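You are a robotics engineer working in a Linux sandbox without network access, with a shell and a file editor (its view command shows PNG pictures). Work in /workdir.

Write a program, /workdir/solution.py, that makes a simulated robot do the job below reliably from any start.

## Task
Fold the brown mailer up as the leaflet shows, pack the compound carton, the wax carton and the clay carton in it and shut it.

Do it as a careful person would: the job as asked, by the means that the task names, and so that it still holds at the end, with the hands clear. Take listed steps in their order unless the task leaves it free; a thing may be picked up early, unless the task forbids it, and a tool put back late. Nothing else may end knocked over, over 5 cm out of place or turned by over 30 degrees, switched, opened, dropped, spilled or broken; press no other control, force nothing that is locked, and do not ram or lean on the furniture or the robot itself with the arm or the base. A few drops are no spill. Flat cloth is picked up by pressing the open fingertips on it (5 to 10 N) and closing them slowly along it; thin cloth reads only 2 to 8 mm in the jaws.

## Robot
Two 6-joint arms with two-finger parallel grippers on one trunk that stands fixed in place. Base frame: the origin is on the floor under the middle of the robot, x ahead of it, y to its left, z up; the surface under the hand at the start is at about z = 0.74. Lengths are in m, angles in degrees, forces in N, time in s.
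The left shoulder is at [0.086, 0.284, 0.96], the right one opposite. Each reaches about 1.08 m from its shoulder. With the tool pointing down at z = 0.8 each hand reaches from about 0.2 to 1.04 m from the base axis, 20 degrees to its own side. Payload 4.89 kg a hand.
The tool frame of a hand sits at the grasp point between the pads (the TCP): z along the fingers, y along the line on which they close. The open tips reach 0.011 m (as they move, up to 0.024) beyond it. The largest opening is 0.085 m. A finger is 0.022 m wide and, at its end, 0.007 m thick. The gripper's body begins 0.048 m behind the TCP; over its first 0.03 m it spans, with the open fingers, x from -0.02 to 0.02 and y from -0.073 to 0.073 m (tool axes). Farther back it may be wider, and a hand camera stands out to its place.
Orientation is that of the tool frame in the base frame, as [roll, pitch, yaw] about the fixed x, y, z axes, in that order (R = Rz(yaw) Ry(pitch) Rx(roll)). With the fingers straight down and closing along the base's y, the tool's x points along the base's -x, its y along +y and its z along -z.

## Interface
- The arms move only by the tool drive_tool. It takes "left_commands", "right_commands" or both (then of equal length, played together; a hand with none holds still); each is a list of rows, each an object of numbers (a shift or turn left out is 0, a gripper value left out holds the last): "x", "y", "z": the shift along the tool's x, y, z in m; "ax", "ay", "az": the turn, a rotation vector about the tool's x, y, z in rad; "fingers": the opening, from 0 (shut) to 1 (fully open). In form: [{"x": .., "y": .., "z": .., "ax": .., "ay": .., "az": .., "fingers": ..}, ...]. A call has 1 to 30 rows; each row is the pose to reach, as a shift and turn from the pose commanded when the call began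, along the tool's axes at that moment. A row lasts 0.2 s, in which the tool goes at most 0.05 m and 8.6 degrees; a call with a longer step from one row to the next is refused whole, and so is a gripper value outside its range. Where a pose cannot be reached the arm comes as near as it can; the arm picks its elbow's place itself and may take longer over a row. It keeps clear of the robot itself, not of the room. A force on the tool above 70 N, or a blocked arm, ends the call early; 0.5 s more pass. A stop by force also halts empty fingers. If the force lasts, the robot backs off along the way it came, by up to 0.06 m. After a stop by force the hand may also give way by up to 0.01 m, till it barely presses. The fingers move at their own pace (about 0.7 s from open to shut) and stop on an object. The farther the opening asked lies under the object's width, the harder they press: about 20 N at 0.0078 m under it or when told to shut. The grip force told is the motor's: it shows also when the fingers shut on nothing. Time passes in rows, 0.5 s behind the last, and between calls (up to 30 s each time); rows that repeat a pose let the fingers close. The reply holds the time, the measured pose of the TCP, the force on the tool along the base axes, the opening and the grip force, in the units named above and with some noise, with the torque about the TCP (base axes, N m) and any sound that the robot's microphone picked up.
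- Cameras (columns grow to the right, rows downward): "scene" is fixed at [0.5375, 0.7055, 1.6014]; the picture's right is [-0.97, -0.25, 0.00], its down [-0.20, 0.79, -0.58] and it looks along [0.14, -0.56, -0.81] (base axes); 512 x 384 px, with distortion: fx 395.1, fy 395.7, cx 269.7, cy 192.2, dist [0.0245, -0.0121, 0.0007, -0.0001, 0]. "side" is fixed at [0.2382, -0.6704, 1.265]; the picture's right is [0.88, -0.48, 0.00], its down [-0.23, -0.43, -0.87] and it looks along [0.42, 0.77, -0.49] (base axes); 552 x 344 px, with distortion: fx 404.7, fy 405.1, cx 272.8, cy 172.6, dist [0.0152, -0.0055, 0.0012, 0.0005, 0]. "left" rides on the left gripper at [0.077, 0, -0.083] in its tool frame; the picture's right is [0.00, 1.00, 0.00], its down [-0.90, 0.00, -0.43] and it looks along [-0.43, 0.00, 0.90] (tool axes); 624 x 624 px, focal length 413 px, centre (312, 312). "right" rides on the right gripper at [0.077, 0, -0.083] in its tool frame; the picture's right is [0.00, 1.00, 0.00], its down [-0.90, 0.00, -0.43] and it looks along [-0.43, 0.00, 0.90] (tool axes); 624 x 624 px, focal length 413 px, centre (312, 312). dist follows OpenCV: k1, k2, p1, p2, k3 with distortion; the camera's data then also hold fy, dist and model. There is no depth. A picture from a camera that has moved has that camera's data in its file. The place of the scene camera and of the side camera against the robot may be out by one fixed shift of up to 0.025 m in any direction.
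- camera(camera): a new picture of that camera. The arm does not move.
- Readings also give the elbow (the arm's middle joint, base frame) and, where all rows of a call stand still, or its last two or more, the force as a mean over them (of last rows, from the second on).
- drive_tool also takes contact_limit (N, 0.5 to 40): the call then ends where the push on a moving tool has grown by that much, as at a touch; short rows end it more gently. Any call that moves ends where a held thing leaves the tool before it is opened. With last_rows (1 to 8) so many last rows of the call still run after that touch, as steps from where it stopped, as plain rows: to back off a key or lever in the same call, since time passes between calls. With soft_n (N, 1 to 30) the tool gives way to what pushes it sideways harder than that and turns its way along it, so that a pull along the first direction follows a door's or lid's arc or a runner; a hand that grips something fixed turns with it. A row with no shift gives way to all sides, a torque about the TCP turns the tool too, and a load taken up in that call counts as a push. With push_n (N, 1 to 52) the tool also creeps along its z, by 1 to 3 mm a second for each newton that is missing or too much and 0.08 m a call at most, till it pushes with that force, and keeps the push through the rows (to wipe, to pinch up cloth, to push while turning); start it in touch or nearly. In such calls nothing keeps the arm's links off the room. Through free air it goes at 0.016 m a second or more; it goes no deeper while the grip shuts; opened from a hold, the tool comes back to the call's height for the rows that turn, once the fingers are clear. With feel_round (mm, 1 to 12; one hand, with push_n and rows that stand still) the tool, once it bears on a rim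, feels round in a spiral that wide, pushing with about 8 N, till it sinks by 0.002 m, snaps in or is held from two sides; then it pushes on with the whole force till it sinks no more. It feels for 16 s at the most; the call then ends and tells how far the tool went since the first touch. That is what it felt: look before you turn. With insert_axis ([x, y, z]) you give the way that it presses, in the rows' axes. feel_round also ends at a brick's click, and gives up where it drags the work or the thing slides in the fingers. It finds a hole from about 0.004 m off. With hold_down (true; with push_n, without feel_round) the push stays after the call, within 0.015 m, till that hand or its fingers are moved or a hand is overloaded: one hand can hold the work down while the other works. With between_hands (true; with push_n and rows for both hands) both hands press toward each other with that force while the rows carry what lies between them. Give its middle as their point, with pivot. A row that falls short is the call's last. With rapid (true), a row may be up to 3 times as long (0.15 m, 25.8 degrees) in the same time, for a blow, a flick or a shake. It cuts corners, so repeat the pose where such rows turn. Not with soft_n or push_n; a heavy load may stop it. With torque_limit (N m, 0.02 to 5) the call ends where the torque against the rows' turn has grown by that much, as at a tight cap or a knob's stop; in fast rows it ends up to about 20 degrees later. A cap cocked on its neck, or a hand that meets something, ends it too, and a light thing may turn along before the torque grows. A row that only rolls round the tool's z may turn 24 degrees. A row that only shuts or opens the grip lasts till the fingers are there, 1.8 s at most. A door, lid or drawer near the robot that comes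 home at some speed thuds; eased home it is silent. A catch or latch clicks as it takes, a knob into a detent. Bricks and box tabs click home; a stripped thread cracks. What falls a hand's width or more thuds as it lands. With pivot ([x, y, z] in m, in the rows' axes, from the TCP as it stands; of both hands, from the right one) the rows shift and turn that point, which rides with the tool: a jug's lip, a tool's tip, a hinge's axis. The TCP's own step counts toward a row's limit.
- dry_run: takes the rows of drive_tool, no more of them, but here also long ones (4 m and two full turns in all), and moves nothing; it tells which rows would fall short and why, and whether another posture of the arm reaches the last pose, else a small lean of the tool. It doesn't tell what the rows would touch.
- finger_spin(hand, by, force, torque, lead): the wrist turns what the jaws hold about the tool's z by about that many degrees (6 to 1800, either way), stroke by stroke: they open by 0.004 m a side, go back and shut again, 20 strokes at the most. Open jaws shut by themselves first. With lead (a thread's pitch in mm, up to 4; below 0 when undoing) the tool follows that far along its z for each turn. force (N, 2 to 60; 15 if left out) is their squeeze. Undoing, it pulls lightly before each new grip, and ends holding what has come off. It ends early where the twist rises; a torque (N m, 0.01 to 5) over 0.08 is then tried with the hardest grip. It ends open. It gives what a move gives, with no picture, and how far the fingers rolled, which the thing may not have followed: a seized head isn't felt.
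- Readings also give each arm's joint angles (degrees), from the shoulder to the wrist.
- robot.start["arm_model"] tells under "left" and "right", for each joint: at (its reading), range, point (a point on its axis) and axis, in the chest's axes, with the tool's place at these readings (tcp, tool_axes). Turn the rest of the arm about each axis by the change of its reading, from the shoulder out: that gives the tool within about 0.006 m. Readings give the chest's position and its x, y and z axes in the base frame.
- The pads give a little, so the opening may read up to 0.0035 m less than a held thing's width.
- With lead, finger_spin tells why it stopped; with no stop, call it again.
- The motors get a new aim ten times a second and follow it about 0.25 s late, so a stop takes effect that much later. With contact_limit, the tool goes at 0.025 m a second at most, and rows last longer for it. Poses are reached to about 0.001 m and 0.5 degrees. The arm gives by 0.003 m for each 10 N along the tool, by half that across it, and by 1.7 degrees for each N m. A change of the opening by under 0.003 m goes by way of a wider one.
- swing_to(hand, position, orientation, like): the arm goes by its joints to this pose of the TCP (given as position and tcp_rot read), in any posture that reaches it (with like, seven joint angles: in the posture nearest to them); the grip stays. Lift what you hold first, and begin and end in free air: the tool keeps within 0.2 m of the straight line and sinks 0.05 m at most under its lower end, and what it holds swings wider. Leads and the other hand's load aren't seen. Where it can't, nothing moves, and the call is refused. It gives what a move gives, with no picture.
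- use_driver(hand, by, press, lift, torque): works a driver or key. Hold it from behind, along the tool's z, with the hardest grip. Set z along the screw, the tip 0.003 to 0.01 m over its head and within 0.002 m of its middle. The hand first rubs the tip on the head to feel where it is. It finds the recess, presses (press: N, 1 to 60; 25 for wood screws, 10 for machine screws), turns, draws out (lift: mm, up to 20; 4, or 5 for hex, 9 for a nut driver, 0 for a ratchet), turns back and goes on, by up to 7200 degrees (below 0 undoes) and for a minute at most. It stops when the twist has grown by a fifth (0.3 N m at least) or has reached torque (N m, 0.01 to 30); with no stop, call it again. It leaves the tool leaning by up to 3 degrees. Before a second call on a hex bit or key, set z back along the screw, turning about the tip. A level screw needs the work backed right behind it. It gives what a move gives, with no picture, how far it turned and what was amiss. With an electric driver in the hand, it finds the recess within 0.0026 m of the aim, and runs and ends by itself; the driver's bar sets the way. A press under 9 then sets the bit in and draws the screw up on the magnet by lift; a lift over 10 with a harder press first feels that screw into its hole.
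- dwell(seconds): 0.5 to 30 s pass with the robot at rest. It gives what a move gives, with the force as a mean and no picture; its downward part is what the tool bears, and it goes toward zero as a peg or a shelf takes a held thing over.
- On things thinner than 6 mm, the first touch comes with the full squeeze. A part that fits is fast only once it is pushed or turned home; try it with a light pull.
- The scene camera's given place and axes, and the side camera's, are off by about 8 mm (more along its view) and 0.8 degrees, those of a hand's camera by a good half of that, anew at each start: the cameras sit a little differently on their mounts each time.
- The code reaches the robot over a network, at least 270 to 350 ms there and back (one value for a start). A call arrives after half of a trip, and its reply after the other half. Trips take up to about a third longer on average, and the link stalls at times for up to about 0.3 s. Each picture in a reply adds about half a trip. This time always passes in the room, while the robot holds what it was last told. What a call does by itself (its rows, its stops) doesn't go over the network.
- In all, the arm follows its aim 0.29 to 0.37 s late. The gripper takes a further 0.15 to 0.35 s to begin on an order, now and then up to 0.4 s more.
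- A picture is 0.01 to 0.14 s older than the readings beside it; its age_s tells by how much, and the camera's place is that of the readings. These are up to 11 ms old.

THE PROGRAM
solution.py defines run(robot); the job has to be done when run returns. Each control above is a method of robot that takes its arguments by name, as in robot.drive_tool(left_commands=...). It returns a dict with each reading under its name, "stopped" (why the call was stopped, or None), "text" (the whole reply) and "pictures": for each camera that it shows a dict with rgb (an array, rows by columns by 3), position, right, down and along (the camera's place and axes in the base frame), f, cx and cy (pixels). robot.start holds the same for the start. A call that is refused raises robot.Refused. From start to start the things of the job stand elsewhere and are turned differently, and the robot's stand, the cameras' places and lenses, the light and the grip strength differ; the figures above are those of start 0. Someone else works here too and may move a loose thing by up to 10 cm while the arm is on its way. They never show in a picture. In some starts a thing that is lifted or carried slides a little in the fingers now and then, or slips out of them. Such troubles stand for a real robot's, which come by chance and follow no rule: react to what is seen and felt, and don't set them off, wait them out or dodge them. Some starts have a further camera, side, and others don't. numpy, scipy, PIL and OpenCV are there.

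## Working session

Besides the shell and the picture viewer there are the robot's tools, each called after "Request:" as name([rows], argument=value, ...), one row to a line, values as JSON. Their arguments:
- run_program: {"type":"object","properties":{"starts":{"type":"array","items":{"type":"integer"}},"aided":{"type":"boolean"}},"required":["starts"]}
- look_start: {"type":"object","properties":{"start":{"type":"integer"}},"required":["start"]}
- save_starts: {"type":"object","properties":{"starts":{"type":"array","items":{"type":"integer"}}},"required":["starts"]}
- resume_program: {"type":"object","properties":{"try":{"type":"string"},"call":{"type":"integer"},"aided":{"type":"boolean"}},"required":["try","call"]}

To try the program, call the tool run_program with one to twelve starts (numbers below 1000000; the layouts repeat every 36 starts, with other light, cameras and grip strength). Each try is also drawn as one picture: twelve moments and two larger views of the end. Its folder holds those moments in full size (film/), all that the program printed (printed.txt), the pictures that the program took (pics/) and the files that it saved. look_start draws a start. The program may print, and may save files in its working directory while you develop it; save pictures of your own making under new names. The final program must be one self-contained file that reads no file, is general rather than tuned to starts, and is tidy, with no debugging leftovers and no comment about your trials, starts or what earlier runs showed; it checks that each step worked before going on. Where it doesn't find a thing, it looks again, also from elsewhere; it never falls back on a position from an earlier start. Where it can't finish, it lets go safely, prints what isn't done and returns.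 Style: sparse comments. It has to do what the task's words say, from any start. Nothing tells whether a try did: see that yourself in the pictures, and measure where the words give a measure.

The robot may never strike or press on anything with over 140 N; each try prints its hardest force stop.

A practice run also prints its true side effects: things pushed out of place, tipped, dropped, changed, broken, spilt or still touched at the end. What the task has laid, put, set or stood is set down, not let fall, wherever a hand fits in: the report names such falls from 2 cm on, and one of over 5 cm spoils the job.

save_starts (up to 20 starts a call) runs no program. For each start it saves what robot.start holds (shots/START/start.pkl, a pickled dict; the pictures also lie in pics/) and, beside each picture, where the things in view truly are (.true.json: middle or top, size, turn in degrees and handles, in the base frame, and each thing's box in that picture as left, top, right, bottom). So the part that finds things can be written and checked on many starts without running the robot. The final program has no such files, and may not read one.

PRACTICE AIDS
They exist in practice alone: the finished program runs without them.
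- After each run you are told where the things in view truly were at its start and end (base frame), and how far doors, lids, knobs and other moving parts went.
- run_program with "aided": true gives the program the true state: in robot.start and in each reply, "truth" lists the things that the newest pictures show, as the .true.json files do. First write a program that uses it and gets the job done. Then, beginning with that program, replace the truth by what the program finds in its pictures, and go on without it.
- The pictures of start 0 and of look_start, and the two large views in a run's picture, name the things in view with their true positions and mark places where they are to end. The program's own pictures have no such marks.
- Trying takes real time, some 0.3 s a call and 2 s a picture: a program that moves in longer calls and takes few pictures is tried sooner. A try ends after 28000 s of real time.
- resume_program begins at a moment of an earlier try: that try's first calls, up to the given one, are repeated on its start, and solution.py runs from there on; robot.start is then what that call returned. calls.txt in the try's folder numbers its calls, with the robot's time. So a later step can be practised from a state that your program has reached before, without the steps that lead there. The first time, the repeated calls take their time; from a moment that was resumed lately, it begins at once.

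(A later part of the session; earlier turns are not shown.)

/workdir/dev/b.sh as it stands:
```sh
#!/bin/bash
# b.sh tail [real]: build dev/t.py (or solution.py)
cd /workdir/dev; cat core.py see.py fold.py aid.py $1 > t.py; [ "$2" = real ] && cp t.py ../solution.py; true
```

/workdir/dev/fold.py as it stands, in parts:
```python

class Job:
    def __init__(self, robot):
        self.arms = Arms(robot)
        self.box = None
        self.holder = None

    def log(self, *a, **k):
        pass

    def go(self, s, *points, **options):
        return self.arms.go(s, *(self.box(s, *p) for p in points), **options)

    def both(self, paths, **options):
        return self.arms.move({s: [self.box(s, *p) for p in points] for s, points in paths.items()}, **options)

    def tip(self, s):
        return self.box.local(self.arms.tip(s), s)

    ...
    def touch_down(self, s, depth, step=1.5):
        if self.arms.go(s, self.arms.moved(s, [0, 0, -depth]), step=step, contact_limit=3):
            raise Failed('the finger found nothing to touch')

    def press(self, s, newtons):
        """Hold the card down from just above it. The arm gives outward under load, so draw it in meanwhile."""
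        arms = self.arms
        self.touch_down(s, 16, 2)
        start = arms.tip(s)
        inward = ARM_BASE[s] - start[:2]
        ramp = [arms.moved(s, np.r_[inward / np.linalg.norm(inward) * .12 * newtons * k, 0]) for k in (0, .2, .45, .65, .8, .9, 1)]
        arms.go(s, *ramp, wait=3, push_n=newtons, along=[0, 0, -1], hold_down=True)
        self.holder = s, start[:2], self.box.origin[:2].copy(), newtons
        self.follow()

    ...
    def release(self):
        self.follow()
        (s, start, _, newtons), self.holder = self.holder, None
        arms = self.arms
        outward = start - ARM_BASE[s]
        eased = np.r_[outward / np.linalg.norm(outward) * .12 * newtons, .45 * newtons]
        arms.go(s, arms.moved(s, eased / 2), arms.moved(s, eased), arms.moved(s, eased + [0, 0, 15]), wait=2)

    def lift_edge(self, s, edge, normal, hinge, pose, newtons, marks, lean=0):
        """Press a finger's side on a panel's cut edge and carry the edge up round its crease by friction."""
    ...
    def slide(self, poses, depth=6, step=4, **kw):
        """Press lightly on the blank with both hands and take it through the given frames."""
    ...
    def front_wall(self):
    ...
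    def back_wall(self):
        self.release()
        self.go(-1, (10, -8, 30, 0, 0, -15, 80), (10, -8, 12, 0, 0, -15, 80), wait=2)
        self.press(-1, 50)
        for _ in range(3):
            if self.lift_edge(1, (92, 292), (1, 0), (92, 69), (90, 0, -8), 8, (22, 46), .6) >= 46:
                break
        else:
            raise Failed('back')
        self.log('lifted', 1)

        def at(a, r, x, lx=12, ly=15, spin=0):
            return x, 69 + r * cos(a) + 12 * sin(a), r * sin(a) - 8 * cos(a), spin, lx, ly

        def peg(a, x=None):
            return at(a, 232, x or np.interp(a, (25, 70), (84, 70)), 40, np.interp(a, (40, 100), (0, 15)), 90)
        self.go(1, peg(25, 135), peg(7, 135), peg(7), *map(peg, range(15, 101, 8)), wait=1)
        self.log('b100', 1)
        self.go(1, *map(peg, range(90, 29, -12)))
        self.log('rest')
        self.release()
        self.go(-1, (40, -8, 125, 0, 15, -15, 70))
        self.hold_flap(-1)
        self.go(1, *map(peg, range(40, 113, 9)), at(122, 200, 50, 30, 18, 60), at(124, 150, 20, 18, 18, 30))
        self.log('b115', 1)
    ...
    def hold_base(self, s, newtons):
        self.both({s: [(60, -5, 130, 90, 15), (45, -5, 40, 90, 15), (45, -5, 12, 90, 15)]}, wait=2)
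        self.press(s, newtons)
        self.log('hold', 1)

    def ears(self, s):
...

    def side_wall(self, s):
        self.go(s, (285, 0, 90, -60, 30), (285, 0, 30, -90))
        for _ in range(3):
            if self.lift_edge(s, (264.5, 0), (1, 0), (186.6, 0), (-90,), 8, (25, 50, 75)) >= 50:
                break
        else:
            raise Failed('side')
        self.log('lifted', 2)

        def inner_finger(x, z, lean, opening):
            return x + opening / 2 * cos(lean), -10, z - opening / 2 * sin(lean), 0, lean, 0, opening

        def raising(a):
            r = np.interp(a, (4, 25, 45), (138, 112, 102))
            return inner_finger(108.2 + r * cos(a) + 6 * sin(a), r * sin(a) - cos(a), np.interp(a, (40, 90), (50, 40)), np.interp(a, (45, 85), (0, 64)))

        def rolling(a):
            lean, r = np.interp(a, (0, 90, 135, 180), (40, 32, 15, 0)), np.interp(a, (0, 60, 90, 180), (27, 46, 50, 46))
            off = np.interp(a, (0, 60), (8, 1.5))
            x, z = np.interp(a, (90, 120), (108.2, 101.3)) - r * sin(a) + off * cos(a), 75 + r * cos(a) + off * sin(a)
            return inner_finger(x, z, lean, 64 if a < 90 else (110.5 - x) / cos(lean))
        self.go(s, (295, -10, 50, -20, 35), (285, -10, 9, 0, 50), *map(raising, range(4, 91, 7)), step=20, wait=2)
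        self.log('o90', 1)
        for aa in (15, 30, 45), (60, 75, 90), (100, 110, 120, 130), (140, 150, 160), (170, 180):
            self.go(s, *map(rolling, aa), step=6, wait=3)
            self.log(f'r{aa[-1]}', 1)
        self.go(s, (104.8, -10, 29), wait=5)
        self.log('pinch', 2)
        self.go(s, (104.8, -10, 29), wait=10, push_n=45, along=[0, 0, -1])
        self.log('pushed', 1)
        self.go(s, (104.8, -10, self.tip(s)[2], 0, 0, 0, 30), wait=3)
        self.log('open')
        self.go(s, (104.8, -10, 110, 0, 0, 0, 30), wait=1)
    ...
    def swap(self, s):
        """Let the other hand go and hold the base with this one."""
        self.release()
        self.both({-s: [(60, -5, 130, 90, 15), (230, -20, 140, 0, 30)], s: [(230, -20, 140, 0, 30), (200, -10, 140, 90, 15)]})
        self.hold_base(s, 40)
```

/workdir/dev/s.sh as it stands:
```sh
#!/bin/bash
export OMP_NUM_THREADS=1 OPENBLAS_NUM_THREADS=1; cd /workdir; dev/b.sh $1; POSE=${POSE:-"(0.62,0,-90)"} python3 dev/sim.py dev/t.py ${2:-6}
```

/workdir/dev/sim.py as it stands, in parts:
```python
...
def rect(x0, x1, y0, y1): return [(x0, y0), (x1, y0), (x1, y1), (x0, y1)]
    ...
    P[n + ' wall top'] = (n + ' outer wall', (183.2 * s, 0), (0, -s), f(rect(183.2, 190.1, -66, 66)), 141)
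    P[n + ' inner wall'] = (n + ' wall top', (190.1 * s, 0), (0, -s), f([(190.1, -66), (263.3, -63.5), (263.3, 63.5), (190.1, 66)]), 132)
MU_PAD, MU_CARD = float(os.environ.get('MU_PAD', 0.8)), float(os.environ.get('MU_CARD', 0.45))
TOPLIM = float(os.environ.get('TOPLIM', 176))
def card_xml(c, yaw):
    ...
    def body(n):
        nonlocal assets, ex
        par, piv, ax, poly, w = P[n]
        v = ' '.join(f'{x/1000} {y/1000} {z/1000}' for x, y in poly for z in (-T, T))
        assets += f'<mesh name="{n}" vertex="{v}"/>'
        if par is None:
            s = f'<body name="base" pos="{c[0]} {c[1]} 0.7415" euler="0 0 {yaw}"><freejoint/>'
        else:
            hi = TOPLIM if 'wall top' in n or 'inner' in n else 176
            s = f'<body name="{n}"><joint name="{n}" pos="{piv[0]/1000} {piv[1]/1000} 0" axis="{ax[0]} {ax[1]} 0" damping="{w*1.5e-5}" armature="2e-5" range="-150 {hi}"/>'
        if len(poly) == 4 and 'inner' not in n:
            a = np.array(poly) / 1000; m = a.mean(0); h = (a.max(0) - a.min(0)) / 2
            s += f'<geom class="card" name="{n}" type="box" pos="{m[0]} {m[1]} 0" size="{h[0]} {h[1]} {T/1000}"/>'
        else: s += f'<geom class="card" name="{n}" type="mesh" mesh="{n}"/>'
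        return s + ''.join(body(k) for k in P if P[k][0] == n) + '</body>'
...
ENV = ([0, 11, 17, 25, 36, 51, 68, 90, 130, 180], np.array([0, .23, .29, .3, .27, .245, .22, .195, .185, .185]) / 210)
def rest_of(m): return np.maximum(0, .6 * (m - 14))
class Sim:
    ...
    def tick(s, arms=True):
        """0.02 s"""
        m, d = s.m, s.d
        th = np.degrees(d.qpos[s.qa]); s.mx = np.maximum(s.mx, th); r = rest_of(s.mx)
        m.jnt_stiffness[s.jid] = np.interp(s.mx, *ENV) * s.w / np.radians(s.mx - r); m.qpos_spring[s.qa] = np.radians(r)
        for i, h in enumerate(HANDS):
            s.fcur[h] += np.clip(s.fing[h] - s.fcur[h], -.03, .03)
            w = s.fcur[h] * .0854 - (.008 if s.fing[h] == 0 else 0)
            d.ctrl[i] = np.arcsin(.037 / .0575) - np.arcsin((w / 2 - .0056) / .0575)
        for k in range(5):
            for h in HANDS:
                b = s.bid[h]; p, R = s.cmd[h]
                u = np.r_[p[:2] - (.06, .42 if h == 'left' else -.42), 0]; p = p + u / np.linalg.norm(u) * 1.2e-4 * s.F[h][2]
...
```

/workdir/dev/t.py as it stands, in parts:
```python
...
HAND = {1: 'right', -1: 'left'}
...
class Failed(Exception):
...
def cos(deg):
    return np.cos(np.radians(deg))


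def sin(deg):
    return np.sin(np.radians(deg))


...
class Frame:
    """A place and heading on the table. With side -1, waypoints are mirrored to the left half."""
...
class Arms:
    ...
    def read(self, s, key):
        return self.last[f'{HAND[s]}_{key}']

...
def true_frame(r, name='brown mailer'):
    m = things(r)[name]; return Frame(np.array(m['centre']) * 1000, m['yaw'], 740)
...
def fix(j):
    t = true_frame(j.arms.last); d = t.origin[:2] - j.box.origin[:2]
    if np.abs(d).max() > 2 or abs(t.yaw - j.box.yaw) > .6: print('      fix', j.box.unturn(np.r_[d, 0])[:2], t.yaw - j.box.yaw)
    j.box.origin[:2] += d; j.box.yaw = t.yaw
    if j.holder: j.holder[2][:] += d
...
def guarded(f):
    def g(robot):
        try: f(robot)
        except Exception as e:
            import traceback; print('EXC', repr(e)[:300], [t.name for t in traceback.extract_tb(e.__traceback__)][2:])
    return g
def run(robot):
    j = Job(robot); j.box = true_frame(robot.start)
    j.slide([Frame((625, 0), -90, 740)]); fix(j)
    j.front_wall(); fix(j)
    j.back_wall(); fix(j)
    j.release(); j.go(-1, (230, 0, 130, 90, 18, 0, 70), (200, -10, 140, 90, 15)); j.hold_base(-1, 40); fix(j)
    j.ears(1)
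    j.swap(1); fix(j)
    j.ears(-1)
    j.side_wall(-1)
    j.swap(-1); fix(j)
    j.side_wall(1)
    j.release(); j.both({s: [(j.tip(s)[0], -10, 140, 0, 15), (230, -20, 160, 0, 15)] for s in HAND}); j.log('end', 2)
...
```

View /workdir/runs/012_start6/film.png

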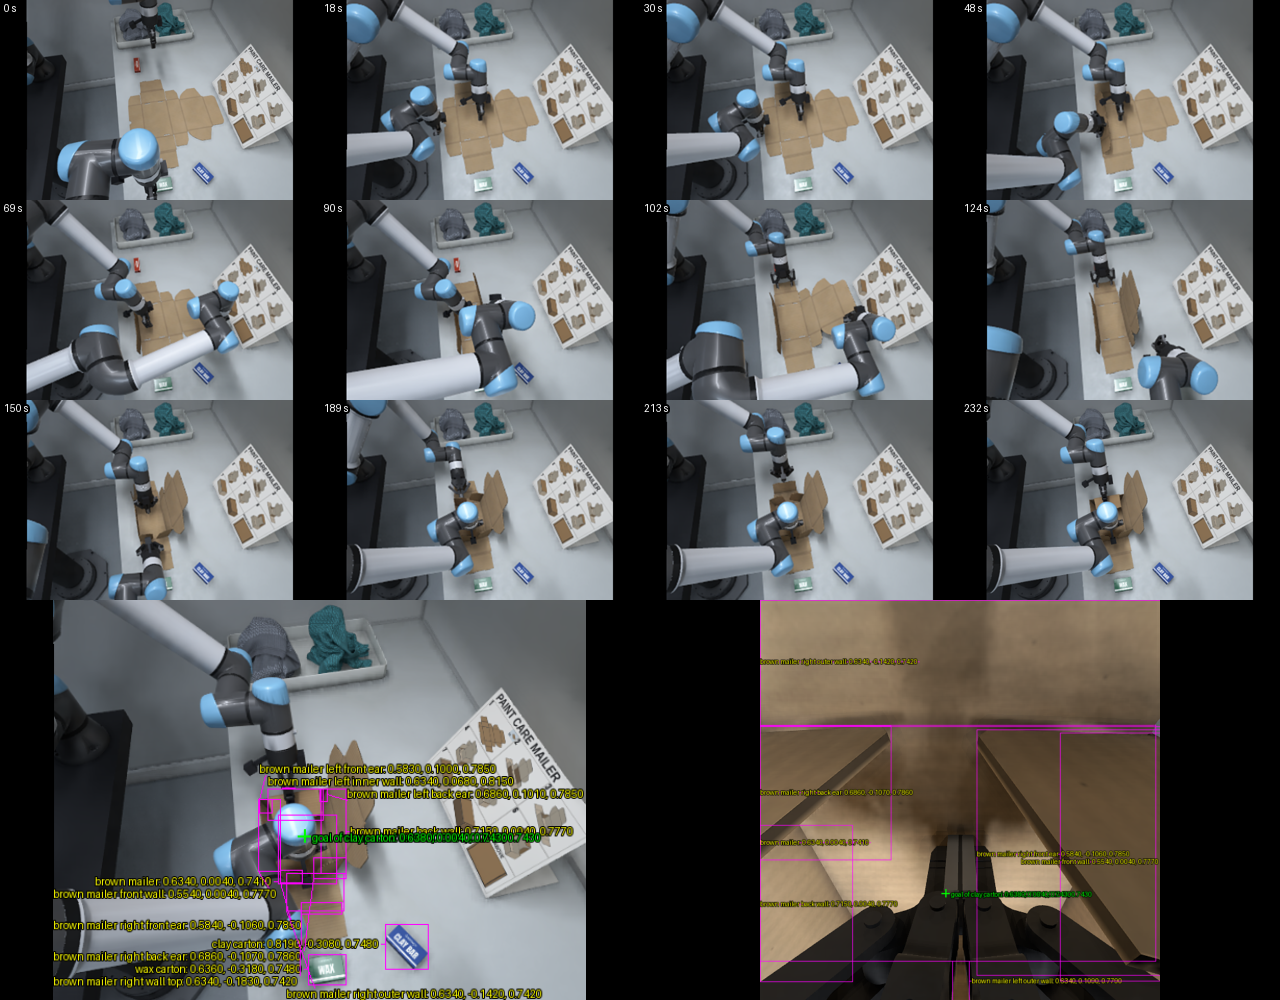

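```bash
cd /workdir/dev
python3 - <<'E'
s=open('sim.py').read()
s=s.replace("def rest_of(m): return np.maximum(0, .6 * (m - 14))","def rest_of(m): return np.maximum(0, .6 * (m - 14) - 4)")
s=s.replace("m.jnt_stiffness[s.jid] = np.interp(s.mx, *ENV) * s.w / np.radians(s.mx - r);","fl = np.clip(s.mx / 25, 0, 1) * .02 / 210; m.dof_frictionloss[m.jnt_dofadr[s.jid]] = fl * s.w; m.jnt_stiffness[s.jid] = (np.interp(s.mx, *ENV) - fl) * s.w / np.radians(s.mx - r);")
s=s.replace('armature="2e-5"','armature="2e-5" frictionloss="1e-3" solreffriction=".004 1" solimpfriction=".999 .9999 .001"').replace("os.environ.get('MU_CARD', 0.45)","os.environ.get('MU_CARD', 0.55)").replace("os.environ.get('MU_PAD', 0.8)","os.environ.get('MU_PAD', 0.65)")
open('sim.py','w').write(s)
s=open('fold.py').read()
a=s.index("    def side_wall(self, s):")
s=s[:a]+'''    def hold_ears(self, s):
        """Draw the front and back wall upright by the top edges of their ears, and hold the mailer down there."""
        self.go(s, (113, 0, 130, 90, 0, 0, 85), (113, 0, 90, 90, 0, 0, 85), wait=3)
        self.touch_down(s, 26, 2)
        self.log('ears')
        z = self.tip(s)[2]
        self.go(s, *((113 - 4 * k, 0, z - 4 + (66 - z) * k, 90, 0, 0, 85 - 42 * k) for k in np.linspace(0, 1, 10)), wait=4)
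        self.log('drawn', 1)
        self.press(s, 25, False)
        self.log('hold', 2)

    def side_lift(self, s):
        self.go(s, (250, 0, 90, -60, 30), (250, 0, 30, -90))
        for _ in range(3):
            if self.lift_edge(s, (264.5, 0), (1, 0), (186.6, 0), (-90,), 8, (25, 50, 75)) >= 50:
                break
        else:
            raise Failed('side')
        self.log('lifted', 1)

    def side_wall(self, s):
'''+s[s.index("        def inner_finger"):]
s=s.replace("def press(self, s, newtons):","def press(self, s, newtons, touch=True):").replace("        self.touch_down(s, 16, 2)\n        start = arms.tip(s)","        if touch:\n            self.touch_down(s, 16, 2)\n        start = arms.tip(s)")
s=s.replace("np.interp(a, (40, 90), (50, 40))","np.interp(a, (40, 90), (45, 40))").replace("(285, -10, 9, 0, 50)","(285, -10, 9, 0, 45)")
s=s.replace("self.go(s, *map(rolling, aa), step=6, wait=3)","self.go(s, *map(rolling, aa), step=6, wait=3, **({'contact_limit': 25} if aa[0] > 90 else {}))")
open('fold.py','w').write(s)
open('e5.py','w').write('''def run(robot):
    j = Job(robot); j.box = true_frame(robot.start)
    j.slide([Frame((625, 0), -90, 740)]); fix(j)
    j.front_wall(); fix(j)
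    j.back_wall(); fix(j)
    j.release(); j.go(-1, (230, 0, 130, 90, 18, 0, 70), (200, -10, 140, 90, 15)); j.hold_base(-1, 40); fix(j)
    j.ears(1)
    j.swap(1); fix(j)
    j.ears(-1)
    j.side_lift(-1)
run = guarded(run)
''')
open('e6.py','w').write('''def run(robot):
    j = Job(robot); j.box = true_frame(robot.start); j.arms.aim[1][6] = 0; j.arms.aim[-1][6] = 0
    j.holder = 1, j.arms.tip(1)[:2], j.box.origin[:2].copy(), 40
    j.release(); j.go(1, (60, -5, 130, 90, 15)); fix(j)
    j.hold_ears(1); fix(j)
    j.side_wall(-1)
    j.release(); j.go(1, (113, 0, 130, 90, 0, 0, 43), (230, -20, 140, 0, 30)); j.hold_base(-1, 40); fix(j)
    j.side_lift(1)
    j.side_wall(1)
    j.release(); j.both({s: [(j.tip(s)[0], -10, 140, 0, 15), (230, -20, 160, 0, 15)] for s in HAND}); j.log('end', 2)
run = guarded(run)
''')
E
POSE="(0.65,0,-90)" SAVE=ears ./s.sh e5.py | cut -c1-200 | grep  'done\|ear \|EXC\|lifted'; LOAD=ears SAVE=side ./s.sh e6.py | cut -c1-200
```

```text
   27 lifted   r(40 -141 72.6) f(0.0 0.0 0.0) | F36 | off [0. 2.] 0  T r:frontwall=3
   38 done     r(50 -120 70.0) f(0.0 0.0 -0.0) | F84 lfe0 rfe0 | off [0. 2.] 0  T r:frontwall=8
   57 lifted   r(119 267 103.9) f(0.0 0.0 -0.0) | B6 Lid-1 | off [-1.  0.] 1  T r:tuckflap=3
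   87 done     | F81 | off [-1.  0.] 1  T l:leftinnerwall=11
  104 ear      r(200 20 50.0) f(0.0 0.0 0.0) |  | off [-0. -0.] 0  T 
  113 ear      r(200 -20 50.0) f(0.0 0.0 0.0) | F70 rfe89 | off [-1.  2.] 1  T r*:rightfrontear=2 r:rightfrontear=1
  134 ear      l(-200 20 50.0) f(0.0 0.0 0.0) |  | off [0. 0.] 0  T 
  142 ear      l(-200 -20 50.0) f(0.0 0.0 0.0) | lfe86 | off [-0.  0.] 0  T l*:leftfrontear=2 l:leftfrontear=1
  157 lifted   l(-264 0 69.5) f(0.0 0.0 0.0) | lT-1 lI27 | off [ 1. -0.] 0  T l:leftinnerwall=2
  162 ears     l(-265 0 69.5) f(0.0 0.1 0.2) r(113 0 79.8) f(-0.2 0.2 0.5) | F74 B6 Lid-1 lfe86 rfe88 lT-1 lI27 | off [0. 0.] 0  T r:rightfrontear=4
  165 drawn    l(-265 0 69.5) f(0.0 0.0 0.0) r(108 4 67.9) f(0.3 5.6 18.3) | F92 lfe85 rfe94 | off [-0. -1.] 0  T r:rightfrontear=19
  167 hold     l(-266 0 69.5) f(0.0 0.0 0.0) r(108 4 66.6) f(-0.1 10.7 24.7) | rfe93 | off [ 0. -3.] 0  T r:rightfrontear=27
      fix [ 0.  -2.6] 0.0
  173 o90      l(-143 -10 81.8) f(-1.4 -0.4 1.7) | lfe89 rfe94 lO65 lT9 lI60 | off [ 1. -3.] -1  T r:rightfrontear=27 l*:leftinnerwall=2 l:leftinnerwall=3
  176 r45      l(-107 -10 87.8) f(-0.7 -0.3 0.8) | lfe90 lO88 lT6 lI49 | off [ 1. -5.] -2  T l:leftinnerwall=2 r:rightfrontear=26
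  178 r90      l(-84 -10 60.7) f(-0.1 -0.3 2.6) | lO90 lT13 lI84 | off [ 1. -6.] -2  T l:leftinnerwall=3 r:rightfrontear=27
  180 r130     l(-86 -10 38.4) f(1.0 -0.2 2.0) | lT11 lI121 | off [ 2. -7.] -2  T l:leftinnerwall=4 r:rightfrontear=27
  182 r160     l(-96 -10 30.0) f(2.9 -0.4 1.2) | lT12 lI145 | off [ 1. -7.] -2  T l:leftinnerwall=3 r:rightfrontear=27 l:leftouterwall=2
  183 r180     l(-103 -10 28.5) f(4.9 -1.2 -0.7) | rfe93 lO91 lT33 lI142 | off [ 1. -9.] -2  T l:leftinnerwall=8 r:rightfrontear=27 l:leftouterwall=4
  185 pinch    l(-105 -10 29.1) f(1.3 -1.9 0.5) | B7 lT34 lI145 | off [  1. -10.] -3  T l:leftouterwall=28 l:leftinnerwall=47 r:rightfrontear=29
      !! 185.7 left hand body geom 1 touches left wall top 3.5N
  187 pushed   l(-104 -7 9.0) f(-6.7 -5.0 43.6) | lO90 lT61 lI119 | off [  1. -11.] -3  T l:leftouterwall=25 l:leftinnerwall=33 r:rightfrontear=27 l*:leftwalltop=20
  188 open     l(-103 -8 6.6) f(0.5 2.9 36.3) | F91 lT90 lI90 | off [  1. -11.] -3 sound=click  T l:leftouterwall=12 l*:leftwalltop=20 l:leftinnerwall=4 r:rightfrontear=29
  190 side     l(-105 -13 95.5) f(0.0 0.0 0.0) | lT85 | off [  1. -12.] -3  T l*:leftwalltop=8 r:rightfrontear=27
  201 hold     l(-45 -5 5.2) f(0.9 0.9 40.0) r(230 -20 140.1) f(0.0 0.0 0.0) | F90 rfe89 lO89 lI89 | off [  0. -14.] -4  T r:rightfrontear=12
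      fix [  0.2 -14.2] -4.0
      fix [0.1 0.2] 1.0
  209 edge     r(274 -0 0.1) f(7.7 -0.1 0.1) | F89 | off [0. 0.] 0  T r:rightinnerwall=4
  211 lift25   r(269 0 33.8) f(7.8 -0.2 1.3) | rO3 rT9 rI9 | off [0. 0.] -1  T r:rightinnerwall=5
  213 lift50   r(246 0 60.3) f(6.3 -0.3 4.3) | rO0 rT14 rI37 | off [-1. -0.] -1  T r:rightinnerwall=5
  215 lift75   r(203 -0 54.1) f(0.0 0.0 0.0) | rT0 rI11 | off [-1. -0.] 0  T r:rightinnerwall=4
  216 lifted   r(256 -0 51.6) f(0.0 0.0 0.0) |  | off [0. 0.] 0  T 
  222 o90      r(143 -10 81.7) f(1.5 0.0 1.2) | F88 rfe88 rO47 rT12 rI79 | off [-3. -0.] 0  T r*:rightinnerwall=39 r:rightinnerwall=22
  225 r45      r(107 -10 88.1) f(0.9 0.0 1.5) | rO69 rT10 rI73 | off [-3. -0.] 0  T r:rightinnerwall=2
  227 r90      r(84 -10 60.8) f(0.5 0.1 2.1) | rfe89 rO83 rT11 rI92 | off [-3. -0.] 0  T r:rightinnerwall=2 r:rightouterwall=2
  229 r130     r(86 -10 38.6) f(-1.8 0.0 1.9) | rO86 rT10 rI123 | off [-3. -0.] 0  T r:rightinnerwall=4
  231 r160     r(96 -10 30.3) f(-3.1 0.0 1.3) | rfe90 rO91 rT12 rI146 | off [-3. -0.] 0  T r:rightinnerwall=6 r:rightouterwall=2
  232 r180     r(104 -10 28.6) f(-4.8 0.1 -1.3) | rT22 rI154 | off [-2. -0.] 0  T r:rightinnerwall=9
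  234 pinch    r(105 -10 28.6) f(-1.3 -0.2 -0.8) | rfe89 rI157 | off [-1. -0.] 0  T r:rightinnerwall=49 r:rightfrontear=20 r:rightouterwall=27
      !! 234.5 right hand body geom 1 touches right wall top 5.1N
  236 pushed   r(104 -7 9.2) f(5.4 -5.6 43.8) | F89 rfe90 rO90 rT59 rI121 | off [-1. -0.] 0  T r:rightinnerwall=31 r:rightouterwall=20 r:rightfrontear=22 r*:rightwalltop=19
  237 open     r(103 -8 6.6) f(-0.4 2.9 36.0) | rT90 rI90 | off [-1. -0.] 0 sound=click  T r:rightouterwall=6 r*:rightwalltop=18 r:rightinnerwall=2
  238 side     r(106 -13 95.4) f(0.0 0.0 0.0) | rO89 rT85 | off [-1. -0.] 0  T r*:rightwalltop=9
  243 end      |  | off [-1.  1.] 0 tilt6  T 
robot 243s, real 12s, calls 42, fmax 47
```

```bash
cd /workdir/dev; sed -i 's/8, (22, 46), .6) >= 46/8, (22, 44, 62), .4) >= 44/; s/peg(7, 135), peg(7), /peg(6, 135), peg(6), /' fold.py
POSE="(0.65,0,-90)" SAVE=ears ./s.sh e5.py | cut -c1-200 | grep  'done\|ear \|EXC\|lifted\|!!\|lift[46]'; LOAD=ears SAVE=side ./s.sh e6.py | cut -c1-200 | head -16
```

```text
   22 lift40   r(40 -135 49.6) f(1.1 -9.9 4.4) | F40 | off [0. 2.] 0  T r:frontwall=3
   24 lift60   r(40 -114 67.0) f(1.0 -7.3 8.0) | F61 | off [0. 2.] 0  T r:frontwall=3
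   27 lifted   r(40 -141 72.6) f(0.0 0.0 0.0) | F36 | off [0. 2.] 0  T r:frontwall=3
   38 done     r(50 -120 70.0) f(0.0 0.0 -0.0) | F84 lfe0 rfe0 | off [0. 2.] 0  T r:frontwall=8
   56 lift44   r(96 230 155.3) f(6.8 0.8 -1.2) | B38 Lid10 | off [-1.  0.] 1  T r:tuckflap=4 r*:tuckflap=1
   58 lift62   r(96 174 197.3) f(7.2 0.8 -1.2) | B57 Lid8 | off [-2.  0.] 2  T r:tuckflap=4 r*:tuckflap=2
   59 lifted   r(118 247 135.6) f(0.0 0.0 0.0) | B18 Lid-1 | off [-2.  0.] 2  T r:tuckflap=3 r*:tuckflap=1
   89 done     r(225 150 149.9) f(0.0 0.0 0.0) | B81 Lid0 lbe0 rbe0 | off [-2. -2.] 1  T l:leftinnerwall=11 r:backwall=9 r:lid=3 r:tuckflap=1
  106 ear      r(200 20 50.0) f(0.0 0.0 0.0) | F80 rbe86 | off [-0. -1.] 0  T r*:rightbackear=2 r:rightbackear=2
  114 ear      r(200 -20 49.9) f(0.0 0.0 0.0) | rfe88 | off [-0.  2.] 1  T r*:rightfrontear=2 r:rightfrontear=1
  136 ear      l(-200 20 50.0) f(0.0 0.0 -0.0) | lbe85 | off [0. 0.] 0  T l*:leftbackear=0 l:leftbackear=1
  144 ear      l(-200 -20 49.9) f(0.0 0.0 0.0) | lfe87 rfe87 | off [-0.  0.] 0  T l*:leftfrontear=1 l:leftfrontear=1
  159 lifted   l(-255 -0 51.2) f(0.0 0.0 0.0) |  | off [ 1. -0.] 0  T 
  164 ears     l(-256 0 51.2) f(0.0 0.1 0.2) r(113 0 80.5) f(-0.2 0.0 0.5) | F72 B70 lfe86 rfe87 lbe84 rbe84 lI10 | off [0. 0.] 0  T r:rightbackear=3 r:rightfrontear=1
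  167 drawn    l(-256 0 51.2) f(0.0 0.0 0.0) r(108 1 71.3) f(0.5 -6.6 28.4) | F89 B88 rfe94 rbe90 | off [0. 1.] 0  T r:rightfrontear=9 r:rightbackear=24
  169 hold     l(-257 1 51.2) f(0.0 0.0 0.0) r(108 1 71.3) f(0.1 1.3 25.0) | rfe92 rbe89 | off [-1.  2.] 0  T r:rightfrontear=16 r:rightbackear=23
  175 o90      l(-143 -10 81.7) f(-1.6 -0.2 0.9) | F91 B91 Lid-1 lfe88 rfe122 lbe87 rbe117 lO40 lT12 lI77 | off [18. -1.] 0  T r:rightfrontear=18 r:rightbackear=17 l:leftinnerwall=8 l*:leftinnerwall=1
  178 r45      l(-107 -10 88.2) f(-1.1 -0.1 1.6) | F92 Lid-2 lfe89 rfe127 lbe89 rbe121 lO60 lT11 lI75 | off [18. -1.] 0  T l:leftinnerwall=2 r:rightfrontear=13 r:rightbackear=15 r*:lid=0
  180 r90      l(-84 -10 60.9) f(-0.7 0.2 2.0) | F88 B92 lfe88 rfe130 rbe125 lO69 lI101 | off [19.  0.] 0  T l:leftinnerwall=1 r:rightfrontear=12 r*:lid=0 r:rightbackear=21 r*:rightlidwing=0 r*:rightf
  181 r130     l(-80 -8 57.8) f(3.3 -2.1 11.3) | F89 B91 Lid0 rfe133 lO71 lT9 lI108 | off [19.  0.] 0  T l:leftinnerwall=15 r*:rightfrontear=19 r*:lid=1 r*:rightlidwing=0 r:rightbackear=17 r*:rightbac
  182 r160     l(-79 -7 57.6) f(0.5 -0.9 9.6) | B92 lfe89 rfe134 rbe128 lO72 lT3 lI113 | off [19.  0.] 0  T l:leftinnerwall=19 r*:rightfrontear=1 r*:rightbackear=23 l:leftouterwall=13
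  183 r180     l(-80 -6 58.9) f(-1.6 1.0 3.6) | Lid-1 rfe132 rbe126 lO73 lI114 | off [19.  1.] 0  T l:leftouterwall=12 l:leftinnerwall=19 r*:rightfrontear=1 r*:rightbackear=24 r*:rightlidwing=0
  184 pinch    l(-87 -4 61.9) f(13.0 -2.4 26.2) | B91 Lid0 rfe126 rbe121 lO75 lT6 lI112 | off [14.  3.] -1 STOP force over 70 N  T l:leftouterwall=10 l:leftinnerwall=50 r*:rightfrontear=7 r*:rightlidw
  184 pushed   l(-87 -2 62.8) f(7.6 -0.6 18.0) | F90 Lid-1 lfe91 rfe128 rbe123 lO76 lT5 lI113 | off [14.  3.] -1 STOP force over 70 N  T l:leftwalltop=7 l:leftinnerwall=44 r*:rightfrontear=13 r*:right
  185 open     l(-98 -7 68.6) f(23.6 4.1 34.7) | Lid0 lfe89 rbe117 lT7 lI112 | off [8. 2.] 0  T l:leftouterwall=2 l:leftwalltop=5 l:leftinnerwall=35 r*:rightfrontear=14 r*:rightlidwing=1 r*:rightbacke
  186 side     l(-108 -12 104.4) f(-0.6 0.1 0.6) | B92 lfe88 rfe131 lO64 lT4 lI84 lW-1 | off [8. 2.] 0  T l:leftwalltop=4 l:leftinnerwall=19 r*:rightfrontear=10 r*:rightbackear=17
      !! 193.6 left hand body geom 3 touches left inner wall 0.8N
  197 hold     l(-45 -5 8.8) f(-3.6 -1.8 39.7) r(231 -20 140.0) f(0.0 0.0 -0.0) | F78 B78 lfe79 rfe86 lbe87 rbe84 lO18 lT3 lI80 lW0 | off [34.  0.] 4  T l:leftinnerwall=1 r*:rightfrontear=8 r*:rightba
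      fix [34.3  0. ] 4.0
```

```bash
cd /workdir/dev; python3 - <<'E'
s=open('sim.py').read()
s=s.replace("if len(poly) == 4 and 'inner' not in n:","if len(poly) == 4:").replace("[(190.1, -66), (263.3, -63.5), (263.3, 63.5), (190.1, 66)]","rect(190.1, 263.3, -65, 65)")
open('sim.py','w').write(s)
s=open('fold.py').read()
a=s.index("        self.log('lifted', 1)\n\n    def side_wall"); b=s.index("        def rolling(a):")
s=s[:a]+'''        self.log('lifted', 1)
        self.go(s, (295, -10, 50, -20, 35), (285, -10, 9, 0, 45), *map(raising, range(4, 91, 7)), step=20, wait=2)
        self.log('o90', 1)
        self.go(s, *map(raising, range(81, 10, -10)), wait=1)
        self.log('back', 1)

    def side_wall(self, s):
'''+s[b:]
s=s.replace("        self.go(s, (295, -10, 50, -20, 35), (285, -10, 9, 0, 45), *map(raising, range(4, 91, 7)), step=20, wait=2)\n        self.log('o90', 1)\n        for aa","        self.go(s, *map(raising, range(18, 91, 9)), step=20, wait=2)\n        self.log('o90', 1)\n        for aa")
s=s.replace("class Job:",'''def inner_finger(x, z, lean, opening):
    return x + opening / 2 * cos(lean), -10, z - opening / 2 * sin(lean), 0, lean, 0, opening


def raising(a):
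    r = np.interp(a, (4, 25, 45), (138, 112, 102))
    return inner_finger(108.2 + r * cos(a) + 6 * sin(a), r * sin(a) - cos(a), np.interp(a, (40, 90), (45, 40)), np.interp(a, (45, 85), (0, 64)))


class Job:''')
s=s.replace("self.press(s, 25, False)","self.press(s, 30, False)")
open('fold.py','w').write(s)
E
POSE="(0.65,0,-90)" SAVE=ears ./s.sh e5.py | cut -c1-200 | tail -5; LOAD=ears SAVE=side ./s.sh e6.py | cut -c1-200
```

```text
  158 lift75   l(-213 1 74.3) f(-3.2 -0.8 7.0) | F72 lT9 lI70 | off [ 1. -0.] 0  T l:leftinnerwall=2
  159 lifted   l(-265 0 69.4) f(0.0 0.0 0.0) | lT-1 lI27 | off [ 1. -0.] 0  T l:leftinnerwall=2
  165 o90      l(-142 -10 81.9) f(-1.5 -0.4 1.7) | lO65 lT9 lI59 | off [ 1. -0.] 0  T l*:leftinnerwall=2 l:leftinnerwall=2
  167 back     l(-236 -10 23.8) f(0.0 0.0 -0.0) | lO28 lT1 lI33 | off [ 1. -0.] 0  T l:leftinnerwall=3 l*:leftinnerwall=1
robot 167s, real 21s, calls 80, fmax 50
  172 ears     l(-237 -10 23.8) f(0.0 0.1 0.2) r(113 0 80.5) f(-0.2 0.0 0.5) | F72 B70 lfe87 rfe86 lbe84 rbe84 lO28 lI33 | off [0. 0.] 0  T r:rightbackear=3 r:rightfrontear=1
  175 drawn    l(-237 -10 23.8) f(0.0 0.0 -0.0) r(108 1 71.2) f(0.5 -6.5 28.4) | F89 B88 lfe86 rfe93 rbe91 | off [0. 1.] 0  T r:rightfrontear=10 r:rightbackear=24
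  177 hold     l(-239 -10 23.8) f(0.0 0.0 -0.0) r(108 1 71.1) f(0.3 1.4 30.0) | B89 rfe90 lbe83 rbe89 | off [-1.  1.] 0  T r:rightfrontear=19 r:rightbackear=23
  180 o90      l(-139 -10 81.6) f(-1.1 -0.1 0.4) | lfe89 lbe89 lO80 lT4 lI38 | off [0. 0.] 0  T r:rightfrontear=19 r:rightbackear=17 l*:leftinnerwall=1 l:leftinnerwall=1
  182 r45      l(-107 -10 87.6) f(-1.0 -0.1 0.8) | lfe90 lbe90 lO90 lT6 lI45 | off [0. 0.] 0  T l:leftinnerwall=1 r:rightfrontear=9 r:rightbackear=16
  185 r90      l(-84 -10 60.7) f(-0.4 -0.0 2.6) | F90 lT13 lI84 | off [ 1. -0.] 0  T l:leftinnerwall=2 r:rightfrontear=9 r:rightbackear=16
  187 r130     l(-87 -10 38.4) f(-0.4 0.1 2.1) | B90 lO87 lT10 lI122 | off [ 1. -0.] 0  T l:leftinnerwall=2 r:rightfrontear=9 r:rightbackear=17 l:leftouterwall=2
  188 r160     l(-96 -10 30.0) f(3.1 0.0 1.2) | lO90 lT12 lI144 | off [0. 0.] 0  T l:leftouterwall=4 l:leftinnerwall=3 r:rightfrontear=9 r:rightbackear=17
  190 r180     l(-103 -10 28.2) f(4.5 0.1 -1.5) | lO91 lT37 lI138 | off [0. 0.] 0  T l:leftinnerwall=5 r:rightfrontear=17 r:rightbackear=19 l:leftouterwall=4
  191 pinch    l(-105 -10 28.3) f(2.3 -0.3 -1.7) | Lid-1 rbe88 lT42 lI137 | off [0. 0.] 0  T l:leftouterwall=12 l:leftinnerwall=14 r:rightfrontear=18 r:rightbackear=19 r*:rightlidwing=0
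      !! 192.0 left hand body geom 1 touches left wall top 3.8N
  194 pushed   l(-105 -7 6.2) f(-6.9 -2.3 37.0) | rbe89 lO90 lT89 lI92 | off [ 1. -0.] 0 sound=click  T l:leftouterwall=17 l:leftinnerwall=12 r:rightfrontear=16 r*:rightlidwing=0 r:rightbackear=19 l*:
  195 open     l(-103 -8 6.5) f(-1.8 3.8 38.0) | lT90 lI89 | off [ 1. -0.] 0  T l:leftouterwall=11 l*:leftwalltop=14 l:leftinnerwall=3 r:rightfrontear=9 r*:rightlidwing=0 r:rightbackear=17
  196 side     l(-105 -13 97.7) f(0.0 0.0 0.0) | F91 lO89 lT85 | off [ 1. -0.] 0  T l*:leftwalltop=9 r:rightfrontear=9 r:rightbackear=17 r*:rightlidwing=0
  207 hold     l(-45 -5 5.2) f(0.9 0.9 40.0) r(230 -20 140.0) f(0.0 0.0 0.0) | F89 B89 Lid0 rfe88 rbe86 | off [1. 0.] 0  T r:rightfrontear=8 r:rightbackear=16
  216 edge     r(274 0 -0.0) f(7.6 0.0 0.1) | F88 | off [-1.  0.] 0  T r:rightinnerwall=1
  217 lift25   r(268 0 33.7) f(7.8 -0.1 1.3) | rfe87 rO4 rT9 rI9 | off [-1.  0.] 0  T r:rightinnerwall=3
  219 lift50   r(245 0 60.2) f(6.3 -0.3 4.2) | B88 rO0 rT14 rI37 | off [-1.  0.] 0  T r:rightinnerwall=3
  221 lift75   r(213 1 74.3) f(3.2 -0.3 7.0) | rT9 rI70 | off [-2.  0.] 0  T r:rightinnerwall=2
  222 lifted   r(264 0 69.4) f(0.0 0.0 0.0) | rT-1 rI27 | off [-2.  0.] 0  T r:rightinnerwall=2
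  228 o90      r(143 -10 81.9) f(1.5 0.0 1.7) | F87 rbe87 rO65 rT9 rI59 | off [-2.  0.] 0  T r*:rightinnerwall=2 r:rightinnerwall=2
  230 back     r(236 -10 23.8) f(0.0 0.0 -0.0) | rO28 rT1 rI33 | off [-2.  0.] 0  T r:rightinnerwall=3 r*:rightinnerwall=1
  233 o90      r(139 -10 81.6) f(1.2 -0.0 0.6) | rfe88 rbe89 rO78 rT4 rI41 | off [-2.  0.] 0  T r*:rightinnerwall=1 r:rightinnerwall=1
  235 r45      r(107 -10 87.8) f(1.0 -0.0 0.7) | B87 rfe90 rbe90 rO90 rT5 rI44 | off [-2.  0.] 0  T r:rightinnerwall=1
  238 r90      r(84 -10 61.1) f(0.5 0.0 2.7) | rT13 rI84 | off [-2.  0.] 0  T r:rightinnerwall=2
  240 r130     r(86 -10 38.6) f(-1.1 0.1 1.9) | rfe89 rbe89 rO86 rT10 rI123 | off [-2.  0.] 0  T r:rightinnerwall=2
  241 r160     r(96 -10 30.3) f(-3.1 -0.3 2.4) | rfe90 rbe90 rO90 rT14 rI143 | off [-1.  0.] 0  T r:rightinnerwall=3 r:rightouterwall=3
  243 r180     r(103 -10 28.7) f(-4.6 -0.1 -1.4) | F88 B88 rO91 rT36 rI140 | off [-1.  0.] 0  T r:rightinnerwall=5 r:rightouterwall=2
  244 pinch    r(104 -10 28.6) f(-4.3 0.0 -1.0) | F89 B89 rT42 rI138 | off [-1.  0.] 0  T r:rightinnerwall=14 r:rightouterwall=14
      !! 245.1 right hand body geom 1 touches right wall top 3.0N
  247 pushed   r(104 -7 6.8) f(4.2 -3.1 38.1) | F88 rO89 rT84 rI97 | off [-1.  0.] 0 sound=click  T r:rightouterwall=15 r:rightinnerwall=11 r*:rightwalltop=18
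  248 open     r(103 -8 6.5) f(-0.2 4.4 37.6) | rT90 rI90 | off [-1.  0.] 0  T r:rightouterwall=10 r*:rightwalltop=13 r:rightinnerwall=2
  249 side     r(106 -13 97.2) f(0.0 0.0 0.0) | rT85 rI89 | off [-1.  0.] 0  T r*:rightwalltop=9
  254 end      |  | off [-1.  0.] 0  T 
robot 254s, real 11s, calls 44, fmax 46
```

```bash
cd /workdir/dev; python3 - <<'E'
s=open('fold.py').read()
s=s.replace("        self.log('lifted', 1)\n        self.go(s, (295, -10, 50","        self.log('lifted', 1)\n\n    def side_raise(self, s):\n        self.go(s, (295, -10, 50")
open('fold.py','w').write(s)
s=open('e6.py').read()
s=s.replace("    j.release(); j.go(1, (60","    j.side_raise(-1)\n    j.release(); j.go(1, (60").replace("    j.side_lift(1)\n","    j.side_lift(1); j.side_raise(1)\n")
open('e6.py','w').write(s)
E
POSE="(0.65,0,-90)" SAVE=ears ./s.sh e5.py | cut -c1-200 | tail -1; LOAD=ears SAVE=side ./s.sh e6.py | cut -c1-100 | grep 'click\|EXC\|robot\|pushed'; ./b.sh e6.py real
```

```text
robot 159s, real 19s, calls 78, fmax 50
  194 pushed   l(-105 -7 6.2) f(-6.9 -2.2 37.0) | rbe89 lO90 lT89 lI92 | off [ 1. -0.] 0 sound=click
  247 pushed   r(104 -7 8.4) f(4.0 -3.9 43.2) | B90 rO90 rT67 rI113 | off [-2.  0.] 0 sound=click  T
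robot 254s, real 11s, calls 46, fmax 46
```

Request:
resume_program(try="012_start6", call=77, aided=true)

```text
start 6: the program ran to its end; ended at 384 s after 52 calls; force stops 0; side effects: none; picture: runs/013_start6/film.png
truly, at the start (base frame, m): brown mailer middle [0.666, 0.009, 0.741], turned -92.0 degrees; compound carton middle [0.612, 0.415, 0.749], turned 87.0 degrees; brown mailer inside top [0.67, 0.009, 0.743], turned -92.0 degrees; wax carton middle [0.636, -0.318, 0.748], turned -4.0 degrees; clay carton middle [0.819, -0.308, 0.748], turned -60.0 degrees; brown mailer left inner wall middle [0.673, 0.236, 0.741], turned to 0.0 degrees (shut 90.0, open 0.0); brown mailer left wall top middle [0.671, 0.196, 0.741], turned to 0.0 degrees (shut 90.0, open 0.0); brown mailer right inner wall middle [0.659, -0.218, 0.741], turned to 0.0 degrees (shut 90.0, open 0.0); brown mailer left outer wall middle [0.67, 0.155, 0.741], turned to 0.0 degrees (shut 90.0, open 0.0); brown mailer right wall top middle [0.66, -0.178, 0.741], turned to 0.0 degrees (shut 90.0, open 0.0); brown mailer left back ear middle [0.775, 0.142, 0.741], turned to 0.0 degrees (shut 90.0, open 0.0); brown mailer right outer wall middle [0.662, -0.137, 0.741], turned to 0.0 degrees (shut 90.0, open 0.0); brown mailer left front ear middle [0.565, 0.148, 0.741], turned to -0.0 degrees (shut 90.0, open 0.0); brown mailer right front ear middle [0.557, -0.124, 0.741], turned to -0.0 degrees (shut 90.0, open 0.0); brown mailer left lid wing middle [0.882, 0.128, 0.741], turned to 0.0 degrees (shut 90.0, open 0.0); brown mailer right back ear middle [0.767, -0.13, 0.741], turned to 0.0 degrees (shut 90.0, open 0.0)
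truly, at the end (base frame, m): brown mailer middle [0.635, 0.003, 0.741], turned -90.0 degrees; compound carton middle [0.612, 0.415, 0.749], turned 87.0 degrees; brown mailer inside top [0.639, 0.003, 0.743], turned -90.0 degrees; wax carton middle [0.637, -0.317, 0.748], turned -3.0 degrees; clay carton middle [0.819, -0.308, 0.748], turned -60.0 degrees; brown mailer right inner wall middle [0.634, -0.128, 0.83], turned to 67.4 degrees (shut 90.0, open 0.0); brown mailer left wall top middle [0.636, 0.163, 0.8], turned to 32.7 degrees (shut 90.0, open 0.0); brown mailer right wall top middle [0.634, -0.155, 0.802], turned to 20.9 degrees (shut 90.0, open 0.0); brown mailer left inner wall middle [0.635, 0.13, 0.818], turned to 76.2 degrees (shut 90.0, open 0.0); brown mailer right lid wing middle [0.733, -0.123, 0.882], turned to -0.1 degrees (shut 90.0, open 0.0); brown mailer left lid wing middle [0.734, 0.128, 0.882], turned to 0.0 degrees (shut 90.0, open 0.0); brown mailer left outer wall middle [0.635, 0.137, 0.769], turned to 47.0 degrees (shut 90.0, open 0.0); brown mailer right outer wall middle [0.634, -0.129, 0.77], turned to 49.8 degrees (shut 90.0, open 0.0); brown mailer left front ear middle [0.592, 0.113, 0.782], turned to 81.2 degrees (shut 90.0, open 0.0); brown mailer right front ear middle [0.59, -0.107, 0.782], turned to 80.3 degrees (shut 90.0, open 0.0); brown mailer left back ear middle [0.681, 0.114, 0.783], turned to 79.0 degrees (shut 90.0, open 0.0)
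truly, parts that move: brown mailer left inner wall turns from 90 (shut) to 0 (open) degrees: 0 at the start, 0 to 136.9 on the way, 76.2 at the end; brown mailer left wall top turns from 90 (shut) to 0 (open) degrees: 0 at the start, -0.8 to 62.9 on the way, 32.7 at the end; brown mailer right inner wall turns from 90 (shut) to 0 (open) degrees: 0 at the start, -0.1 to 113.1 on the way, 67.4 at the end; brown mailer left outer wall turns from 90 (shut) to 0 (open) degrees: 0 at the start, -0.1 to 90.5 on the way, 47 at the end; brown mailer right wall top turns from 90 (shut) to 0 (open) degrees: 0 at the start, 0 to 45.2 on the way, 20.9 at the end; brown mailer left back ear turns from 90 (shut) to 0 (open) degrees: 0 at the start, -20 to 150 on the way, 79 at the end; brown mailer right outer wall turns from 90 (shut) to 0 (open) degrees: 0 at the start, 0 to 92.1 on the way, 49.8 at the end; brown mailer left front ear turns from 90 (shut) to 0 (open) degrees: -0 at the start, -27.7 to 152.9 on the way, 81.2 at the end
-85 -10 60.3) f(-0.3 0.8 1.8) | lbe90 lO90 lT12 lI85 | off [0. 0.] 0
  287 r130     l(-87 -11 37.7) f(0.2 0.4 1.9) | F91 lT11 lI121 | off [0. 0.] 0
  290 r160     l(-96 -11 30.7) f(3.9 -2.1 3.5) | lT19 lI137 | off [0. 0.] 0 STOP stopped in row 6 (left hand): the held thing left the tool; the commanded pose is now the measured one
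  292 r180     l(-103 -10 30.0) f(9.7 -1.0 0.1) | lT44 lI128 | off [-1.  1.] 0 tilt1
  294 pinch    l(-106 -10 29.4) f(-1.4 -1.9 -0.1) | lT57 lI122 | off [-1.  1.] 0 tilt1
  298 pushed   l(-106 -9 24.8) f(-7.7 -9.5 35.8) | lT60 lI119 | off [-1.  1.] 0
  300 open     l(-103 -10 9.3) f(-0.0 -1.6 9.7) | rO0 lT63 lI106 | off [-1.  1.] 0
  301 side     l(-104 -10 92.3) f(0.2 -0.1 0.5) | lfe88 lbe88 lO55 rO2 lT33 lI78 | off [-1.  1.] 0 tilt1
  317 hold     l(-45 -5 5.7) f(5.7 -1.8 39.7) r(230 -22 127.4) f(-0.2 0.0 -0.2) | F82 B78 Lid-1 lfe81 rfe80 lbe79 lO49 lI77 | off [-2.  1.] 0
  330 edge     r(274 -0 0.8) f(6.0 -0.5 1.5) | rO0 | off [-0. -0.] 0
  333 lift25   r(267 -0 34.4) f(5.9 -1.1 1.2) | rO1 rT12 rI12 | off [-0. -0.] 0
  335 lift50   r(245 -0 61.6) f(4.9 -1.6 3.2) | rO0 rT16 rI38 | off [-0. -0.] 0
  338 lift75   r(213 -0 75.5) f(2.1 -0.9 3.7) | rT14 rI68 | off [0. 1.] 0
  340 lifted   r(265 -0 70.3) f(0.4 0.3 -0.5) | rT2 rI32 | off [0. 1.] 0
  346 o90      r(142 -10 82.2) f(1.1 0.3 0.9) | F80 B77 rfe83 rbe81 rO63 rT12 rI62 | off [0. 1.] 0
  349 back     r(235 -9 24.6) f(0.1 -0.3 -0.1) | rfe80 rO28 rT4 rI33 | off [0. 1.] 0
  352 o90      r(140 -11 80.4) f(0.6 0.5 1.4) | F78 B74 rfe85 rbe83 rO71 rT10 lI76 rI54 | off [-1.  1.] 0
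  355 r45      r(108 -11 86.6) f(0.7 0.3 0.6) | rfe89 rbe89 rO88 rT8 rI48 | off [-1.  1.] 0
  358 r90      r(85 -10 61.5) f(1.0 0.6 2.0) | rfe99 rbe97 rO92 rT15 rI79 | off [-1.  1.] 0
  361 r130     r(84 -9 51.3) f(-3.3 -4.8 24.4) | rfe90 rbe90 rO90 rT12 rI104 | off [-1.  1.] 0
  363 r160     r(85 -9 48.7) f(0.3 -1.4 4.3) | B75 rT13 rI108 | off [-1.  1.] 0
  364 r180     r(86 -9 49.6) f(-1.4 -0.9 3.8) | rT14 rI109 | off [-1.  1.] 0
  368 pinch    r(90 -9 47.0) f(-33.5 -5.3 41.7) | B77 lO48 rT23 rI111 | off [0. 1.] 0
  372 pushed   r(95 -8 40.2) f(-25.5 -5.1 42.2) | F80 B79 rT36 rI112 | off [0. 1.] 0
  374 open     r(103 -9 34.9) f(-28.0 0.8 28.9) | F81 B81 rbe89 rT45 rI113 | off [0. 1.] 0
  376 side     r(112 -11 90.6) f(0.3 0.1 0.2) | B79 rfe85 rbe84 lO47 rO67 rT23 rI78 | off [ 4. -0.] 0
  383 end      l(-230 -20 159.6) f(0.4 0.8 0.6) r(232 -20 161.4) f(0.4 -0.3 0.9) | rfe80 rO50 rT21 rI67 | off [2. 0.] 0
```

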